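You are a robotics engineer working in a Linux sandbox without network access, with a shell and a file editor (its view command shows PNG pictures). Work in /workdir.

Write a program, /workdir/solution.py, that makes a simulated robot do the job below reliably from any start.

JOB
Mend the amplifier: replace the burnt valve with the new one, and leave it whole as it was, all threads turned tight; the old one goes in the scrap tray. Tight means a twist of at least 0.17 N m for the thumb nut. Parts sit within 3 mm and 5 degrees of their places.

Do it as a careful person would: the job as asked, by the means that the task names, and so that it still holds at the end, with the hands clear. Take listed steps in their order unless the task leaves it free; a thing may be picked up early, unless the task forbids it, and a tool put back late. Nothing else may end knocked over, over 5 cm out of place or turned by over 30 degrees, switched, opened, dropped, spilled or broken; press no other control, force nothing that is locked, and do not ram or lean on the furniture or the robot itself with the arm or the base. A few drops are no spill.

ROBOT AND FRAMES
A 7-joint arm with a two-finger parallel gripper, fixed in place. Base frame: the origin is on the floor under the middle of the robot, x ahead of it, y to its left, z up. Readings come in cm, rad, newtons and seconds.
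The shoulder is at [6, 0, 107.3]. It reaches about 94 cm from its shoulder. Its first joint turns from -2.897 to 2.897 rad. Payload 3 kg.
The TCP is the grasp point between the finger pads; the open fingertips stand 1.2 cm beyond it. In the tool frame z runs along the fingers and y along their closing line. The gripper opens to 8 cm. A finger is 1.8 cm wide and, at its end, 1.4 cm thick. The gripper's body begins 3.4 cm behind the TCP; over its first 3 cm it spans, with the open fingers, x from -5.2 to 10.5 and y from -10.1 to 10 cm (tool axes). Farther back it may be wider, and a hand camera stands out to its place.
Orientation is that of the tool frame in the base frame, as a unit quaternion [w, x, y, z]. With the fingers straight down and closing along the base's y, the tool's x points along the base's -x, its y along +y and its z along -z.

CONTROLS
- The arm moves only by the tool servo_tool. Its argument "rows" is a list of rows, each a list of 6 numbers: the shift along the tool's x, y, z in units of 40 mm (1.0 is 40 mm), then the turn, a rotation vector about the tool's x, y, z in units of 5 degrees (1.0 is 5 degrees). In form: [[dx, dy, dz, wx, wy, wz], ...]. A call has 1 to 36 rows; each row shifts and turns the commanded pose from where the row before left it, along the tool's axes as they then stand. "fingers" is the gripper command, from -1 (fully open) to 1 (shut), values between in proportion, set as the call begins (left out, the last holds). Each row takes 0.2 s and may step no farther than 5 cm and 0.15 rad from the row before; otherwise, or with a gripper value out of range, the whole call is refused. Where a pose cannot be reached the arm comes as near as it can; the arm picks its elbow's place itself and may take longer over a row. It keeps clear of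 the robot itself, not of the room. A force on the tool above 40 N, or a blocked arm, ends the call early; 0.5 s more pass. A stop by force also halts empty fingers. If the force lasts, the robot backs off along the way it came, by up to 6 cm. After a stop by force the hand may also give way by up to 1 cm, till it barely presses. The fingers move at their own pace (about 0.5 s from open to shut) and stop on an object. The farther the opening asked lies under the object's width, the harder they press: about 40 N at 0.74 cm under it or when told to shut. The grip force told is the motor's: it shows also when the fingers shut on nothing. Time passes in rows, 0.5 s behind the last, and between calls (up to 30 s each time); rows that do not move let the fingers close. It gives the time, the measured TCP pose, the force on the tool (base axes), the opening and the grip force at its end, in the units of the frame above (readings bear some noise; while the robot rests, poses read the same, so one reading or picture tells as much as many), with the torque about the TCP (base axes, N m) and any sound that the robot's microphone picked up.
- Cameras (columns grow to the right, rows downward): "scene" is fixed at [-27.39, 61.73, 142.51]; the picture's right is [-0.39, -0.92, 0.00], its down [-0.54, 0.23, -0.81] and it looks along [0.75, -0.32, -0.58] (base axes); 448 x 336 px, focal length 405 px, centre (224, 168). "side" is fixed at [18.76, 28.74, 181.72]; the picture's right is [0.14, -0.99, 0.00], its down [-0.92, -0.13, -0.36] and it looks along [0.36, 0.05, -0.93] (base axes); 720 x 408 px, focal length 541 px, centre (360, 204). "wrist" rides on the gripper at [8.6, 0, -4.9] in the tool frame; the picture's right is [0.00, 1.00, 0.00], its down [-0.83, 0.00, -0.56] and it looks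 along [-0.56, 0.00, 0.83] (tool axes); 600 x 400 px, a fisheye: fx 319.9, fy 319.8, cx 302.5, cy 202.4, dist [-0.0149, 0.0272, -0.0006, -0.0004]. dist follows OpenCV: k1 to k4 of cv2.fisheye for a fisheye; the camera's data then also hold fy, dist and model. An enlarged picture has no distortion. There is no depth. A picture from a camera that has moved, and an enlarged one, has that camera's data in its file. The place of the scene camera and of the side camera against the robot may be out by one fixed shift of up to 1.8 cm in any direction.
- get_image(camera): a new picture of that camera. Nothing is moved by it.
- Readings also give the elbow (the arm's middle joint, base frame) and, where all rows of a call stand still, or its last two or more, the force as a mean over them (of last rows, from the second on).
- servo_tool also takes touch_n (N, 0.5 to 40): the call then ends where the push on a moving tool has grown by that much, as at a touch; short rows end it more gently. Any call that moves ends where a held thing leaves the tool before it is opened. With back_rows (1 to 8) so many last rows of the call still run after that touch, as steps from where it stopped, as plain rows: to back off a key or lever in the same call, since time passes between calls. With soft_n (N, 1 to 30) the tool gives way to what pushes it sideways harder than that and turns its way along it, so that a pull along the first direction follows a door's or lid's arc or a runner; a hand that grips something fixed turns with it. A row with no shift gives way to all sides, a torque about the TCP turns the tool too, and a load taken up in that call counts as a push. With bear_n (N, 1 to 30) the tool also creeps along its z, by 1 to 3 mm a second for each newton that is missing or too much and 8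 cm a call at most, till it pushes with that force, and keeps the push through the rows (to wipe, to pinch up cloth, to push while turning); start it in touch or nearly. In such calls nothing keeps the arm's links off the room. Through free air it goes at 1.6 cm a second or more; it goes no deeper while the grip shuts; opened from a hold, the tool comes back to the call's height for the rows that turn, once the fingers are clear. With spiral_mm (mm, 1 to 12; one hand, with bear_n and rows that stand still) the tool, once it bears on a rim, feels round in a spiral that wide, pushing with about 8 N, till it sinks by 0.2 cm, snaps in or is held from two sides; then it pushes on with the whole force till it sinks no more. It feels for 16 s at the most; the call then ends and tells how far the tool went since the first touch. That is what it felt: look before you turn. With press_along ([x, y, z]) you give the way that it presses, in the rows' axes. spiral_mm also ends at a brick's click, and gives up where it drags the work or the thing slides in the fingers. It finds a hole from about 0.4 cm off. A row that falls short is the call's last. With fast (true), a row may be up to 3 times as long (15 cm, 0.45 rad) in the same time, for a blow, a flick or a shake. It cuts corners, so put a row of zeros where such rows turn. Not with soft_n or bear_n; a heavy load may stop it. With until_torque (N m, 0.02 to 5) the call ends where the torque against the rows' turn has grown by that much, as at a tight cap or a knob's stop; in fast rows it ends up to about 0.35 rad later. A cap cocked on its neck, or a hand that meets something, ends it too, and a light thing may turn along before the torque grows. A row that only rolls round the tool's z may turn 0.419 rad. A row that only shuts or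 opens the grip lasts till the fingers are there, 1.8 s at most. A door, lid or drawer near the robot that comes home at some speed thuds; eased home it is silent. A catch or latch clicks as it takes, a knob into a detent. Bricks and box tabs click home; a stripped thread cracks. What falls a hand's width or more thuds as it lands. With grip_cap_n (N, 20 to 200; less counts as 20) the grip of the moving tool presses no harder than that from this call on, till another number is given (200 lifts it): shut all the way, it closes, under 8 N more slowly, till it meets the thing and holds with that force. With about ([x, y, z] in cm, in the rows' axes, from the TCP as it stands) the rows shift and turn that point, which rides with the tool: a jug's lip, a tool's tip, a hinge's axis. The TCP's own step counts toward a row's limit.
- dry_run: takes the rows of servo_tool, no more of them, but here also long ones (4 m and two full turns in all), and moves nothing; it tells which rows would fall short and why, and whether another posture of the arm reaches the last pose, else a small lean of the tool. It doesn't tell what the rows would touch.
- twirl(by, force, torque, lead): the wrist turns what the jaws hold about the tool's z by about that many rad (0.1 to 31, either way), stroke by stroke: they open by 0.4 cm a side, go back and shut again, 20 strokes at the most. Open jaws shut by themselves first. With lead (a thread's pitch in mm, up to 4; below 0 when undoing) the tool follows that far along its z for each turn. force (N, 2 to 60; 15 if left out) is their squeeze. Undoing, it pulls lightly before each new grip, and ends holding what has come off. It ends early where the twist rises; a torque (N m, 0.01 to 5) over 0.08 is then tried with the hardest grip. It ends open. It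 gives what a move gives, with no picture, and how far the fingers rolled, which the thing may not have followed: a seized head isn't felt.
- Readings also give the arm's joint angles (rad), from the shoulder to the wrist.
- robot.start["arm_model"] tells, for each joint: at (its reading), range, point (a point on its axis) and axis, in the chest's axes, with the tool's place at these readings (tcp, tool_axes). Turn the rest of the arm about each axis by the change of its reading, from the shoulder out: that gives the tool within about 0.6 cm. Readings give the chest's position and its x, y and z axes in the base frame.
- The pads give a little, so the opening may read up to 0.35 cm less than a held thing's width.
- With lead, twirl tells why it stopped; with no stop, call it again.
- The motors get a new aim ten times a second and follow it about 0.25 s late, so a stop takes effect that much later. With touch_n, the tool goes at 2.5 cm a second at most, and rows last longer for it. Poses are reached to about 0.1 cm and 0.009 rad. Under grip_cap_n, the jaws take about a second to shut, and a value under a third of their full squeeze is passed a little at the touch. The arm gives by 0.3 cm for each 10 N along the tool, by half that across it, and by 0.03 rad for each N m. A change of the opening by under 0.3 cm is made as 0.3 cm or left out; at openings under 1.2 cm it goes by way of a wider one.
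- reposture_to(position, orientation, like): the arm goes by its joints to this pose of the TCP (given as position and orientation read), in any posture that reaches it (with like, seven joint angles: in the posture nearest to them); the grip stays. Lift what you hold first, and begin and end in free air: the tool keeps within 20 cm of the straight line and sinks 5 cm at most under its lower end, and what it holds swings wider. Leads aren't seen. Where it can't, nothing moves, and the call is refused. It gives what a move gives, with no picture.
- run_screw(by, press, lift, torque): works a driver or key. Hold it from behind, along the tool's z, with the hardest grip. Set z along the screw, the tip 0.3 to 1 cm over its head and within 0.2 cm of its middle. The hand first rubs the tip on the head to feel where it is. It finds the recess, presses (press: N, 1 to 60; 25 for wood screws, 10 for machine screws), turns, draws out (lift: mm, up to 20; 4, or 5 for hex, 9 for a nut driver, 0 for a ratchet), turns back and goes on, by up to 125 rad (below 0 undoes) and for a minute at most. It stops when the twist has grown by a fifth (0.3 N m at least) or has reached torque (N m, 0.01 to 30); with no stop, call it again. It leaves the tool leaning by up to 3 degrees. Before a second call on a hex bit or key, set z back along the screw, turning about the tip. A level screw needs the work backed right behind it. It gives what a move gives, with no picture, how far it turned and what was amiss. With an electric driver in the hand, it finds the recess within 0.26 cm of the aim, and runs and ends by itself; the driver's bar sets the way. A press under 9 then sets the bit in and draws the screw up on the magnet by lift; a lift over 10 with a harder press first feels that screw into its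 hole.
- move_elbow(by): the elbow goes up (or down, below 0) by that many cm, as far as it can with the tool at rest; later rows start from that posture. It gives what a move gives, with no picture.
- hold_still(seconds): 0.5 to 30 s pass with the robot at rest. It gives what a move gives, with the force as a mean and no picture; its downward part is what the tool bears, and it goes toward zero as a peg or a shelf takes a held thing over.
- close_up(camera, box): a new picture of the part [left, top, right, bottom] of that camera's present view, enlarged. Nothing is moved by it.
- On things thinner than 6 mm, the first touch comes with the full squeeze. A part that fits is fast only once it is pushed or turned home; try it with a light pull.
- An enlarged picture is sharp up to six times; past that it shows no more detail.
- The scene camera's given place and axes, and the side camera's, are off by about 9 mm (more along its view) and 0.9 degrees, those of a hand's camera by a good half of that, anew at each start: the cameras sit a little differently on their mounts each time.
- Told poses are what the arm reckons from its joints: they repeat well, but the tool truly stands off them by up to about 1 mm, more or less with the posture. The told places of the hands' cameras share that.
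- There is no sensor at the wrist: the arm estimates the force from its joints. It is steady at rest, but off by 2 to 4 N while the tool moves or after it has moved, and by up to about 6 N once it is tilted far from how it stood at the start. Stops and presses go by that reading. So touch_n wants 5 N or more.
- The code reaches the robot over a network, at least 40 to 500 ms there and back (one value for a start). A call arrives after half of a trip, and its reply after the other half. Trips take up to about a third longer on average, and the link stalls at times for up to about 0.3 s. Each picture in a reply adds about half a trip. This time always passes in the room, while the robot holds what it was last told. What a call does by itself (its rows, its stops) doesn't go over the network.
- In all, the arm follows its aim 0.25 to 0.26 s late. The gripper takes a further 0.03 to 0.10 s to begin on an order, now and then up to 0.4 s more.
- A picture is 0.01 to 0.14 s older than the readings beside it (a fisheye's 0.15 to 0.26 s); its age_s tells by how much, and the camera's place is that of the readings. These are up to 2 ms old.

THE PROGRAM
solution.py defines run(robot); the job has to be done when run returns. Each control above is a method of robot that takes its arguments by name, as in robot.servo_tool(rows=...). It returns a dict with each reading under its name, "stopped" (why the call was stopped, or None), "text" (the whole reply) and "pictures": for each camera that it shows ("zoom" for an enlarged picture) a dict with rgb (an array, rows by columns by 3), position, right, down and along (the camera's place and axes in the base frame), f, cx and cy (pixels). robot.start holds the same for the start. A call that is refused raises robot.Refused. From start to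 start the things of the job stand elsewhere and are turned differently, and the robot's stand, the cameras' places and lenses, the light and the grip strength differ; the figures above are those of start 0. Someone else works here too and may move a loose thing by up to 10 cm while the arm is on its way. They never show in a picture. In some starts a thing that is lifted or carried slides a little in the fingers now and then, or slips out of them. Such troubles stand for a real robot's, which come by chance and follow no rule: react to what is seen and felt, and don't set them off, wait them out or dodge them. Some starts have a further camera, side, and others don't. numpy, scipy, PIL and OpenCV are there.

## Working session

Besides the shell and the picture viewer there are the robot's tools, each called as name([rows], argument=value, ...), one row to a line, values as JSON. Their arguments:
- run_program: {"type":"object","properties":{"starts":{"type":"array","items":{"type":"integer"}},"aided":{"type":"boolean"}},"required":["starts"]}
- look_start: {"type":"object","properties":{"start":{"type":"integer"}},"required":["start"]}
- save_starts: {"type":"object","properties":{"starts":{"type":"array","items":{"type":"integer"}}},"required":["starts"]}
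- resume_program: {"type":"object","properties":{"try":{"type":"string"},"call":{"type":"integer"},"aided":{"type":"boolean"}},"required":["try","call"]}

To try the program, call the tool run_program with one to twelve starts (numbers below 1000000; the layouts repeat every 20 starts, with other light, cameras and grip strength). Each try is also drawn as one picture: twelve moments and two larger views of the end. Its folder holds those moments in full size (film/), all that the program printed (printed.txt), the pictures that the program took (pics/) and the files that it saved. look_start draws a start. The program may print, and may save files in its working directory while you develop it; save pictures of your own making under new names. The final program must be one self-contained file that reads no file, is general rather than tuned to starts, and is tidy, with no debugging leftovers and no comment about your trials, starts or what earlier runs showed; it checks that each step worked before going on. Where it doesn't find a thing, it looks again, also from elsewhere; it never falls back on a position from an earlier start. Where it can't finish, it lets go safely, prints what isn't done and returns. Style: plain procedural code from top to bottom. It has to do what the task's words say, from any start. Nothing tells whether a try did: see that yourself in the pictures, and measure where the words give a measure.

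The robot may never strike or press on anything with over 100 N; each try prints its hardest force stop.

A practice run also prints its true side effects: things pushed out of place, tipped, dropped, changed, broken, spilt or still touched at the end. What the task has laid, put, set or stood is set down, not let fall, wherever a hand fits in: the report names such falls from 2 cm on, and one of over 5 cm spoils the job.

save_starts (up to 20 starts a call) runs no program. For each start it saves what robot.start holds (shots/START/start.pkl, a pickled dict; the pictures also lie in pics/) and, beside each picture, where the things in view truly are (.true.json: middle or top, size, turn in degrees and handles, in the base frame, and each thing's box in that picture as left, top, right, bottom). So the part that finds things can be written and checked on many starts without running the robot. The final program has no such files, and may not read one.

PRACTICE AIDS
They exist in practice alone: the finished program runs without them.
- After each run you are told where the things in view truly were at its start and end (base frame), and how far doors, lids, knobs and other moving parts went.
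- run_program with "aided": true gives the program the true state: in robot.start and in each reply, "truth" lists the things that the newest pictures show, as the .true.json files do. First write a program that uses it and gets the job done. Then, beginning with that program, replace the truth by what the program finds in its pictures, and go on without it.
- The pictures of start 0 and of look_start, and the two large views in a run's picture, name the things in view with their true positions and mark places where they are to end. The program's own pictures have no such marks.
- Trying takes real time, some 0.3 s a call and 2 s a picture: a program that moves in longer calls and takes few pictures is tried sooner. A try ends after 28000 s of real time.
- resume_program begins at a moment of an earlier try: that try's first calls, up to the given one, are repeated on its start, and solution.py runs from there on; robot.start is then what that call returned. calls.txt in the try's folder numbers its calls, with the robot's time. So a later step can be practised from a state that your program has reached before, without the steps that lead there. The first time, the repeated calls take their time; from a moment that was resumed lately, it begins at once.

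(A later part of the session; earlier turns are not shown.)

```bash
cd /workdir; ls dev dev/src; wc -l dev/src/*; cat dev/build.sh
```

```text
dev:
base.py
build.sh
debug.py
ev.sh
layouts.py
lib.py
log.sh
mont.py
pics.py
resume.sh
show.sh
src
src_ctx3
src_ctx4
tools.py

dev/src:
10_core.py
20_camera.py
30_plan.py
40_look.py
50_handle.py
60_fasten.py
70_valves.py
80_job.py
  284 dev/src/10_core.py
  301 dev/src/20_camera.py
  155 dev/src/30_plan.py
  291 dev/src/40_look.py
  263 dev/src/50_handle.py
  157 dev/src/60_fasten.py
  185 dev/src/70_valves.py
   52 dev/src/80_job.py
 1688 total
#!/bin/bash
# usage: build.sh [dev [extra.py]] | final
cd /workdir
if [ "$1" = final ]; then
  cat dev/src/*.py | grep -v '^\s*dbg(' > solution.py
else
  cat dev/src/*.py $2 dev/debug.py > solution.py
fi
python3 -m py_compile solution.py
```

```bash
cd /workdir; cat dev/src/0*.py dev/src/10_core.py
```

```text
"""Replace the burnt valve of the amplifier and put the amplifier together again.

Lengths are in cm and angles in rad. "Bench" coordinates (u, v, z) have their origin on the table
under the middle of the retainer bar, with u along the bar and v toward the amplifier's back.
"""
import itertools
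import math
from types import SimpleNamespace

import cv2
import numpy as np
from scipy import ndimage
from scipy.optimize import least_squares, minimize
from scipy.spatial import cKDTree
from scipy.spatial.transform import Rotation

UP = np.array([0.0, 0.0, 1.0])
DEG = math.pi / 180
STILL = [0.0] * 6

# The amplifier, with heights over the table. A box is (low corner, high corner).
STUD_U, SOCKET_U = 9.2, 3.6
CHASSIS_TOP, VALVE_TOP, BAR_TOP, NUT_TOP = 5.5, 13.7, 14.9, 16.2
AMPLIFIER = [((-15, -4.2, 0), (15, 12.5, CHASSIS_TOP)),
             ((-8.2, -5.9, 1.6), (3.6, -4.2, 3.8)),  # knobs
             ((-13.6, 5.7, 5.5), (-5.4, 12.2, 12.4)), ((7.2, 6, 5.5), (13.4, 12, 11)),  # transformers
             ((-5, 7.2, 5.5), (6.6, 11, 12.5)),  # capacitors
             ((-9.6, -0.4, 5.5), (-8.8, 0.4, 16.3)), ((8.8, -0.4, 5.5), (9.6, 0.4, 16.3))]  # studs
BEHIND = np.array([(u, 14 + 0.36 * z, z) for u in range(-32, 33) for z in range(0, 28)])  # the leaflet's room

# The loose things. Places on a valve are counted from its middle toward its pins.
VALVE_END, VALVE_NECK, VALVE_FOOT, GLASS_RADIUS, BASE_RADIUS = 4.55, 0.95, 3.15, 1.45, 1.6
VALVE_SLOPE = 2.3 * DEG  # it lies on its fatter base
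NUT_HALF, NUT_RADIUS, BAR_HALF, HOLDER_TOP, TRAY_FLOOR = 0.65, 1.25, 0.5, 2.2, 0.4
TIGHT_TWIST, FIRM_TWIST = 0.17, 0.42  # N m: what the nuts need, and what the wrist's noise never reaches

S = SimpleNamespace()  # the robot, its last reading and what has been found so far


class Mishap(Exception):
    """Something went otherwise than planned; the step looks again and has another go."""


class Trouble(Exception):
    """A step cannot be finished."""


# ---------------------------------------------------------------- geometry

def unit(v):
    v = np.asarray(v, float)
    return v / np.linalg.norm(v)


def wrap(angle):
    return (angle + math.pi) % (2 * math.pi) - math.pi


def level(heading):
    return np.array([math.cos(heading), math.sin(heading), 0.0])


def heading_of(v):
    return math.atan2(v[1], v[0])


def turn(vector):
    return Rotation.from_rotvec(vector).as_matrix()


def turn_between(a, b):
    """The rotation vector, in the axes of frame a, that takes it to frame b."""
    return Rotation.from_matrix(a.T @ b).as_rotvec()


def hand(heading, pitch=0.0, roll=0.0):
    """Fingers down with the camera looking toward heading; pitch leans the fingers that way."""
    ahead = level(heading)
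    upright = np.column_stack([-ahead, np.cross(UP, ahead), -UP])
    return upright @ turn([0, -pitch, 0]) @ turn([roll, 0, 0])


def lying(heading, dip=0.0):
    """A thing's frame. Its x, which runs toward a valve's pins or a nut's collar, dips by an angle."""
    return turn(heading * UP) @ turn([0, dip, 0])


def upright(heading):
    return lying(heading, math.pi / 2)


def angles_of(frame):
    """The heading and the dip of a thing's frame."""
    return heading_of(frame[:, 0]), math.atan2(-frame[2, 0], math.hypot(*frame[:2, 0]))


def bench(u, v, z):
    return S.origin + S.axes @ [u, v, z]


def on_bench(points):
    """Bench coordinates of base-frame points."""
    return (points - S.origin) @ S.axes


def all_round(count=24):
    return S.back + np.arange(count) * 2 * math.pi / count


def apart(a, b):
    """The level distance between points."""
    return np.linalg.norm((a - b)[..., :2], axis=-1)


# ---------------------------------------------------------------- the arm's kinematics

def read_arm_model(start):
    model = start["arm_model"]
    chest = np.array(start["chest position"], float)
    S.joint_zero = np.array(model["at"])
    S.joint_low, S.joint_high = np.array(model["range"]).T
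    S.joint_points = np.array(model["point"]) + chest
    S.joint_axes = np.array([unit(a) for a in model["axis"]])
    S.tool_zero = (np.array(model["tcp"]) + chest, np.array(model["tool_axes"]).T)
    S.shoulder = S.joint_points[0]


def forward(q):
    """Tool position and frame at joint angles q, with each joint's point and axis."""
    turns = turn(S.joint_axes * (q - S.joint_zero)[:, None])
    frame, shift = np.eye(3), np.zeros(3)
    points, axes = np.zeros((7, 3)), np.zeros((7, 3))
    for i in range(7):
        points[i] = frame @ S.joint_points[i] + shift
        axes[i] = frame @ S.joint_axes[i]
        frame = frame @ turns[i]
        shift = points[i] - frame @ S.joint_points[i]
    return frame @ S.tool_zero[0] + shift, frame @ S.tool_zero[1], points, axes


def inverse(position, frame, q, steps=25):
    """Joint angles near q that reach the pose, with the elbow kept high; None if there are none."""
    q = np.array(q, float)
    for step in range(steps):
        p, R, points, axes = forward(q)
        error = np.concatenate([(position - p) / 30, R @ turn_between(R, frame)])
        if step > 1 and np.linalg.norm(error) < 0.004:
            return q
        jacobian = np.vstack([np.cross(axes, p - points).T / 30, axes.T])
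        inverted = jacobian.T @ np.linalg.inv(jacobian @ jacobian.T + 1e-3 * np.eye(6))
        wish = np.zeros(7)
        wish[2] = -0.5 * q[2] if step < steps - 8 else 0.0
        change = inverted @ error + wish - inverted @ (jacobian @ wish)
        change *= min(1.0, 0.4 / max(np.abs(change).max(), 1e-9))
        q = np.clip(q + change, S.joint_low, S.joint_high)
    return None


def easy_heading(position):
    """The heading that puts the last joint in the middle of its range."""
    return heading_of(position - S.shoulder) - (S.joint_low[6] + S.joint_high[6]) / 2


def split(position, frame, near=None):
    """A frame as lean from upright and heading, the heading within half a turn of near or the easy one."""
    axis = np.cross(-UP, frame[:, 2])
    lean = axis / max(np.linalg.norm(axis), 1e-9) * math.acos(np.clip(-frame[2, 2], -1, 1))
    near = easy_heading(position) if near is None else near
    return lean, near + wrap(heading_of(-(turn(-lean) @ frame)[:, 0]) - near)


def present_heading():
    return split(*S.aim, near=heading_of(S.position - S.shoulder) - S.joints[6])[1]


def path(start, goal, step=4.0):
    """Poses along a straight line that turn the hand, from how it is turned now, the way its last joint allows."""
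    (p0, R0), (p1, R1) = start, goal
    (lean0, heading0), (lean1, heading1) = split(p0, R0, present_heading()), split(p1, R1)
    if abs(wrap(heading1 - heading0)) < 0.2 and apart(p0, p1) < 3:
        heading1 = heading0 + wrap(heading1 - heading0)
    angle = np.linalg.norm(lean1 - lean0) + abs(heading1 - heading0)
    count = max(1, math.ceil(np.linalg.norm(p1 - p0) / step), math.ceil(angle / 0.14))
    return [(p0 + (p1 - p0) * s,
             turn(lean0 + (lean1 - lean0) * s) @ hand(heading0 + (heading1 - heading0) * s))
            for s in np.arange(1, count + 1) / count]


def posture(position, frame):
    """Joint angles for a pose that is leaned into from an upright hand; None if out of reach."""
    lean, heading = split(position, frame)
    bearing = heading_of(position - S.shoulder)
    q = np.array([bearing, 0.5, 0.0, 1.9, 0.0, 0.8, np.clip(bearing - heading, S.joint_low[6], S.joint_high[6])])
    count = 1 + int(np.linalg.norm(lean) / 0.3)
    for s in np.arange(1, count + 1) / count:
        reached = inverse(position, turn(lean * s) @ hand(heading), q)
        q = q if reached is None else reached
    return reached


# ---------------------------------------------------------------- moving

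def take_reading(reply):
    w, x, y, z = reply["orientation"]
    S.reading = reply
    S.position = np.array(reply["position"], float)
    S.frame = Rotation.from_quat([x, y, z, w]).as_matrix()
    S.force = np.array(reply.get("mean force") or reply["ft_force"], float)
    S.joints, S.width = np.array(reply["joint angles"]), reply["gripper_width"]
    S.stopped = reply["stopped"] or ""
    S.heard += str(reply.get("heard") or "")
    return reply


def aim_at_reading():
    """Take the measured pose for the commanded one, after a call that moved that by itself."""
    S.aim = (S.position.copy(), S.frame.copy())


def servo(rows, **options):
    take_reading(S.robot.servo_tool(rows=[[float(x) for x in row] for row in rows], **options))
    if S.holding and S.width < 0.6:
        name, S.holding = S.holding, None
        S.things[name] = thing(S.grip.sort, np.array([*S.position[:2], S.origin[2]]), S.frame @ S.grip.frame, True)
        aim_at_reading()
        raise Mishap(f"the {name} slipped out of the fingers")


def follow(poses, loaded=False, **options):
    """Go through poses, one a row; False if the move was stopped. loaded: the hand may end under load."""
    rows = [[*(R0.T @ (p1 - p0) / 4.0), *(turn_between(R0, R1) / (5 * DEG))]
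            for (p0, R0), (p1, R1) in zip([S.aim] + poses, poses)]
    for first in range(0, len(rows), 36):
        servo(rows[first:first + 36], **options)
        if S.stopped:
            aim_at_reading()
            return False
        S.aim = poses[:first + 36][-1]
        shift, twist = S.position - S.aim[0], turn_between(S.aim[1], S.frame)
        if np.linalg.norm(shift) > 1.2 or np.linalg.norm(twist) > 0.1:
            aim_at_reading()
            raise Mishap("the arm fell short of a pose")
    if not loaded:
        share = 1.0 if np.linalg.norm(shift) > 0.2 or np.linalg.norm(twist) > 0.02 else 0.25
        S.aim = (S.aim[0] + share * shift, S.aim[1] @ turn(share * twist))
    return True


def move(position, frame=None, step=4.0, **options):
    """Go straight to a pose; False if the move was stopped."""
    return follow(path(S.aim, (position, S.aim[1] if frame is None else frame), step), **options)


def go(position, frame=None, step=4.0):
    """A move through free air, which has to arrive."""
    if not move(position, frame, step):
        raise Mishap(f"a move was stopped: {S.stopped}")


def rise(height):
    go(S.aim[0] + height * UP, step=1.5)


def feel(position, expected=None, step=0.15):
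    """Creep to a position; True if a touch came first. One away from the expected height is tried twice."""
    heights = [] if expected is None else [expected]
    for _ in range(8):
        if move(position, step=step, touch_n=6):
            return False
        if any(abs(S.position[2] - z) < 0.12 for z in heights):
            break
        heights.append(S.position[2])
    return True


def fingers(width):
    """Open the fingers to a width, or shut them with 0."""
    if width:
        S.holding = None
    servo([STILL], fingers=float(np.clip(1 - width / 4.0, -1, 1)))


def rest():
    take_reading(S.robot.hold_still(seconds=0.5))cat: 'dev/src/0*.py': No such file or directory
```

```bash
cd /workdir; cat dev/src/20_camera.py
```

```text
# ---------------------------------------------------------------- pictures

def view_of(picture):
    """A picture's camera, and measures of its colours that do not depend on the light's strength."""
    rgb = cv2.GaussianBlur(picture["rgb"].astype(np.float32), (0, 0), 0.8)
    logs = np.log(rgb + 4)
    warm, cool = logs[..., 0] - logs[..., 1], logs[..., 2] - logs[..., 1]
    warmer, cooler = warm - S.wood[0], cool - S.wood[1]
    light, glint = logs.max(axis=-1), ramp(rgb[..., 1] - rgb[..., 2], 70, 110)
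    return SimpleNamespace(
        position=np.array(picture["position"], float),
        axes=np.array([picture["right"], picture["down"], picture["along"]], float),
        focal=np.array([picture["f"], picture.get("fy", picture["f"])], float),
        centre=np.array([picture["cx"], picture["cy"]], float),
        dist=picture.get("dist"), cover=np.zeros(warm.shape, np.float32),
        colours={"warm": warm, "cool": cool,
                 "dark": 2 * (np.percentile(light, 70) - light) * ramp(cool - warm, 0.4, -0.05),
                 "red": ramp(warm, 0.4, 1.2),
                 "brass": np.maximum(ramp(cool, -0.55, -1.1), glint) * ramp(warm, 1.1, 0.6),
                 "orange": ramp(warmer, 0.0, 0.16),
                 "grey": ramp(cooler - warmer, 0.0, 0.45),
                 "blue": ramp(cool - warm, -0.3, 0.4),
                 "wood": ramp(np.hypot(warmer, cooler / 2), 0.15, 0.08)})


def ramp(values, none, full):
    return np.clip((values - none) / (full - none), 0, 1)


def corrected(view, frame, error):
    """The view from where the wrist camera truly sits; error is its shift and turn in the tool frame."""
    view = SimpleNamespace(**vars(view))
    view.position = view.position + frame @ error[:3]
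    view.axes = view.axes @ turn(frame @ error[3:]).T
    return view


def bent(view, angle):
    return angle * np.polyval([*view.dist[::-1], 1.0], angle ** 2)


def project(view, points):
    """Pixels (column, row) at which points are seen."""
    seen = (points - view.position) @ view.axes.T
    off = np.maximum(np.hypot(seen[..., 0], seen[..., 1]), 1e-9)
    if view.dist is None:
        scale = 1 / np.maximum(seen[..., 2], 1e-3)
    else:
        scale = bent(view, np.minimum(np.arctan2(off, seen[..., 2]), 1.7)) / off
    return view.centre + view.focal * seen[..., :2] * scale[..., None]


def ray(view, pixel):
    flat = (np.asarray(pixel, float) - view.centre) / view.focal
    off = max(np.linalg.norm(flat), 1e-9)
    angle = math.atan(off)
    if view.dist is not None:
        angles = np.linspace(0, 1.5, 600)
        angle = np.interp(off, bent(view, angles), angles)
    return np.array([*(flat / off * math.sin(angle)), math.cos(angle)]) @ view.axes


def at_height(view, pixel, z):
    way = ray(view, pixel)
    return view.position + way * (z - view.position[2]) / way[2]


def sample(view, colour, points):
    """A colour measure where points are seen; NaN where they are out of the picture or behind something."""
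    where = np.moveaxis(project(view, points), -1, 0)[::-1]
    values = ndimage.map_coordinates(view.colours[colour], where, order=1, cval=np.nan)
    return np.where(ndimage.map_coordinates(view.cover, where, order=0) > points[..., 2].mean(), np.nan, values)


def hide(view, points):
    """Note that a convex body covers a part of the picture for all that lies lower than its top."""
    pixels = np.clip(project(view, points), -1e4, 1e4).astype(np.int32)
    cover = cv2.fillConvexPoly(np.zeros_like(view.cover), cv2.convexHull(pixels), points[:, 2].max() + 0.1)
    view.cover = np.maximum(view.cover, cover)


def blobs(mask, least):
    """The connected parts of a mask, largest first, each as an array of (row, column)."""
    labels, _ = ndimage.label(mask)
    parts = [np.argwhere(labels[box] == i + 1) + [box[0].start, box[1].start]
             for i, box in enumerate(ndimage.find_objects(labels))]
    return sorted((part for part in parts if len(part) >= least), key=len, reverse=True)


def square(half, step):
    """A level grid of offsets."""
    ticks = step * np.arange(-round(half / step), round(half / step) + 1)
    return np.stack([*np.meshgrid(ticks, ticks, indexing="ij"), np.zeros((len(ticks),) * 2)], axis=-1)


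def box_points(low, high, step=0.7):
    """Points all over the faces of a box."""
    ticks = [np.linspace(a, b, math.ceil((b - a) / step) + 1) for a, b in zip(low, high)]
    points = np.stack(np.meshgrid(*ticks), axis=-1).reshape(-1, 3)
    return points[(np.isclose(points, low) | np.isclose(points, high)).any(axis=1)]


def circle(count, span=2 * math.pi):
    """Unit vectors in the x-y plane, spread evenly to both sides of x."""
    angles = (np.arange(count) + 0.5 - count / 2) * span / count
    return np.column_stack([np.cos(angles), np.sin(angles), 0 * angles])


def revolved(rings):
    """Points on rings round the x axis, each given by its place and radius."""
    return np.vstack([[x, 0, 0] + radius * circle(16)[:, [2, 0, 1]] for x, radius in rings])


# ---------------------------------------------------------------- outlines
# An outline is what a sort of thing shows to an eye, all in the thing's own frame about its middle:
# for each colour, points on its edges and the normals that lead out of that colour.

def facing(eye):
    """Rows: the x axis as it appears to an eye, the direction across it, and that toward the eye."""
    across = unit(np.cross(eye + [0, 0, 1e-6], [1, 0, 0]))
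    return np.array([np.cross(across, unit(eye)), across, unit(eye)])


def block_outline(sort, eye):
    """The edges between a face that is turned to the eye and one that is not."""
    shown = (eye * sort.sides > sort.half).sum(axis=1) == 1
    points, sides = sort.edges[shown], sort.sides[shown]
    normals = np.cross(1.0 - abs(sides), eye - points)
    normals *= (np.sign((normals * sides).sum(axis=1)) / np.linalg.norm(normals, axis=1))[:, None]
    return [(sort.colour, points, normals)]


def valve_outline(sort, eye):
    """The glass with its dome and the dark base, whose upper edge shows only on clear glass."""
    along, across, _ = axes = facing(eye)
    x, dome = np.array([1.0, 0, 0]), GLASS_RADIUS - VALVE_END
    band = BASE_RADIUS * circle(6, 2.2)[:, :2] @ [np.cross(x, across), across]
    glass = [(dome * x + GLASS_RADIUS * normal, normal) for normal in -circle(8, math.pi) @ axes]
    glass += [(at * x + GLASS_RADIUS * side, side) for at in np.linspace(-2.9, 0.7, 9) for side in (across, -across)]
    base = [(at * x + BASE_RADIUS * side, side) for at in np.linspace(1.2, 2.9, 4) for side in (across, -across)]
    base += [(VALVE_FOOT * x + point * np.sign(VALVE_FOOT - eye[0]), along) for point in band]
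    if sort.colour != "dark":
        base += [(VALVE_NECK * x + point, -along) for point in band]
    return [(colour, *np.array(edge).swapaxes(0, 1)) for colour, edge in ((sort.colour, glass), ("dark", base))]


def nut_outline(sort, eye):
    """The hull of disc and collar, and the hole unless it is seen edge-on."""
    ways, nearness = circle(24) @ facing(eye), 1 / (1 - sort.points @ eye / (eye @ eye))
    reaches = (nearness * (ways @ sort.points.T)).max(axis=1) / np.maximum(ways @ ways.T, 1e-3)
    points, normals = ways * reaches.min(axis=1)[:, None], ways[reaches.argmin(axis=1)]
    if abs(unit(eye)[0]) > 0.5:
        rim = circle(12)[:, [2, 0, 1]]
        points = np.vstack([points, [math.copysign(NUT_HALF, eye[0]), 0, 0] + 0.38 * rim])
        normals = np.vstack([normals, -rim])
    return [(sort.colour, points, normals)]


def kind(colour, outline, points, lies, places=(0,), least_fit=0.5):
    """A sort of thing. lies has, for each height that it may rest on, the dips that it may have there;
    places are where along it it may be taken."""
    return SimpleNamespace(colour=colour, outline=outline, points=points, half=points.max(axis=0),
                           lies=lies, places=places, least_fit=least_fit)


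def block(colour, size, *more):
    half = np.array(size) / 2
    sort = kind(colour, block_outline, box_points(-half, half), *more)
    edges = [(np.array(sides), at) for sides in itertools.product((-1, 0, 1), repeat=3) if sides.count(0) == 1
             for at in np.linspace(-0.75, 0.75, 2 + int(min(size[sides.index(0)], 12)))]
    sort.sides = np.array([sides for sides, _ in edges])
    sort.edges = np.array([np.where(sides, sides, at) for sides, at in edges]) * half
    return sort


VALVE_POINTS = revolved([(-VALVE_END, 0.3), (-4.1, 1.1), (3.9, 1.0), (VALVE_END, 1.0)]
                        + [(x, GLASS_RADIUS) for x in np.arange(-3.3, VALVE_NECK - 0.3, 0.7)]
                        + [(x, BASE_RADIUS) for x in np.linspace(VALVE_NECK, VALVE_FOOT, 4)])
VALVE_LIES = {0: (0,), 0.8: (90,), 0.1: (20, -20, 45, -45), HOLDER_TOP: (0,), CHASSIS_TOP: (0, 90, 25, -25)}
NEW_VALVE = kind("grey", valve_outline, VALVE_POINTS, VALVE_LIES, (-0.3, -1.5, -2.6, 2.0))
OLD_VALVE = kind("dark", valve_outline, VALVE_POINTS, VALVE_LIES, (-0.3, -1.5, -2.6, 2.0), 0.68)
NUT = kind("brass", nut_outline,
           revolved([(-NUT_HALF, 0.5), (-NUT_HALF, NUT_RADIUS), (0.15, NUT_RADIUS), (NUT_HALF, 0.7)]),
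           {floor: (90, -90, 0) for floor in (0, HOLDER_TOP, CHASSIS_TOP, 12, BAR_TOP)})
BAR = block("red", (21.2, 2.4, 2 * BAR_HALF),
            {0: (0,), 0.1: (8, 18, 32, 48), 2.8: (0,), CHASSIS_TOP: (0, 20), VALVE_TOP: (0, 6)},
            (0, 3, -3, 6, -6, 9.5, -9.5))
HOLDER = block("orange", (6.0, 6.0, HOLDER_TOP), {0: (0,)})
TRAY = block("blue", (16.0, 11.0, 3.0), {0: (0,)})
TRAY.points = TRAY.points[np.isclose(abs(TRAY.points), TRAY.half)[:, :2].any(axis=1)]  # its walls alone
SORTS = {"new valve": NEW_VALVE, "old valve": OLD_VALVE, "left nut": NUT, "right nut": NUT,
         "bar": BAR, "holder": HOLDER, "tray": TRAY}


def thing(sort, position, frame=np.eye(3), astray=False):
    return SimpleNamespace(sort=sort, position=position, frame=frame, astray=astray)


def seated_bar():
    return thing(BAR, bench(0, 0, BAR_TOP - BAR_HALF), S.axes)


def seated_nut(side):
    return thing(NUT, bench(side * STUD_U, 0, NUT_TOP - NUT_HALF), upright(S.back))


def seated_valve(sort, side):
    return thing(sort, bench(side * SOCKET_U, 0, VALVE_TOP - VALVE_END), upright(S.back))


def stands(item):
    """Whether a thing's x axis is about upright, either way up."""
    return abs(item.frame[2, 0]) > 0.97


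def points_of(item):
    return item.position + item.sort.points @ item.frame.T


def underside(item):
    """The height over the table of a thing's lowest point."""
    return points_of(item)[:, 2].min() - S.origin[2]


def depth_of(sort, frame):
    """How far a thing that is turned so reaches down from its middle."""
    return -(sort.points @ frame[2]).min()


def edge_pairs(view, item, gaps):
    """For each colour, the offsets from a thing's middle to points just inside and just outside its edges."""
    outline = item.sort.outline(item.sort, (view.position - item.position) @ item.frame)
    return [(colour, np.hstack([[points - gap * normals, points + gap * normals] for gap in gaps]) @ item.frame.T)
            for colour, points, normals in outline]


def contrasts(views, item, gaps):
    """From -1 to 1 for each point of a thing's outline in the views; NaN where it cannot be seen."""
    return np.tanh(1.5 * np.concatenate([np.subtract(*sample(view, colour, item.position + pairs))
                                         for view in views for colour, pairs in edge_pairs(view, item, gaps)]))


def fit_of(views, item, gaps=(0.3,)):
    """How well a thing shows where it is thought to be: about 0.9 for a perfect fit."""
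    values = contrasts(views, item, gaps)
    return np.nansum(values) / (0.4 * len(values) + 0.6 * np.isfinite(values).sum())


def settle(views, item, free):
    """The thing shifted and turned to where it fits best; free tells which of x, y, z, heading, dip may change."""
    numbers = np.array([*item.position, *angles_of(item.frame)])
    turning = 0.25 / item.sort.half.max()
    steps = np.diag([0.2, 0.2, 0.3, turning, turning])[free]

    def placed(change):
        x = numbers + change @ steps
        return thing(item.sort, x[:3], lying(*x[3:]))

    change = np.zeros(len(free))
    for size, gaps in ((1.0, (0.35, 0.18)), (0.3, (0.18, 0.07))):
        simplex = np.vstack([change, change + size * np.eye(len(free))])
        change = minimize(lambda change: -fit_of(views, placed(change), gaps), change, method="Nelder-Mead",
                          options={"initial_simplex": simplex, "xatol": 0.03, "fatol": 1e-3}).x
    found = placed(change)
    found.fit, found.sharp_fit = fit_of(views, found), fit_of(views, found, (0.3, 0.12))
    return found


def match(views, sort, centre, dip, reach, allowed=None):
    """The best place for a thing that has this dip and its middle at the centre's height, within reach of that."""
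    step = 0.25 if reach < 10 else 0.33
    edge = math.ceil((1.3 * np.linalg.norm(sort.half) + 0.5) / step)
    grid = centre + square(reach + edge * step, step)
    maps = [{colour: sample(view, colour, grid).astype(np.float32) for colour in {sort.colour, "dark"}}
            for view in views]
    places = grid[edge:-edge, edge:-edge]
    size, found = len(places), []
    barred = 0.0 if allowed is None else 2.0 * ~allowed(places)
    on_end = abs(dip) > 80 * DEG
    span = math.pi if sort.outline is block_outline and not dip else 2 * math.pi
    for heading in [0.0] if on_end else np.arange(0, span, min(0.2, 0.6 / np.linalg.norm(sort.half))):
        total, seen, count = 0.0, 0.0, 0
        for view, colours in zip(views, maps):
            slant = (centre - view.position) / (centre - view.position)[2]
            for colour, pairs in edge_pairs(view, thing(sort, centre, lying(heading, dip)), [0.35]):
                cells = np.round((pairs - pairs[..., 2:] * slant) / step).astype(int).clip(-edge, edge) + edge
                for (i, j, _), (k, m, _) in zip(*cells):
                    rise = colours[colour][i:i + size, j:j + size] - colours[colour][k:k + size, m:m + size]
                    valid = np.isfinite(rise)
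                    total, seen, count = total + np.where(valid, np.tanh(1.5 * rise), 0), seen + valid, count + 1
        fits = total / (0.4 * count + 0.6 * seen) - barred
        found.append(thing(sort, places.reshape(-1, 3)[fits.argmax()], lying(heading, dip)))
        found[-1].fit = found[-1].sharp_fit = fits.max()
    found.sort(key=lambda item: -item.fit)
    if found[0].fit < 0.15:
        return found[0]
    turned_round = [item for item in found if span > 4 and item.frame[:, 1] @ found[0].frame[:, 1] < 0]
    return max((settle(views, item, [0, 1] if on_end else [0, 1, 3]) for item in found[:1] + turned_round[:1]),
               key=lambda item: item.sharp_fit)
```

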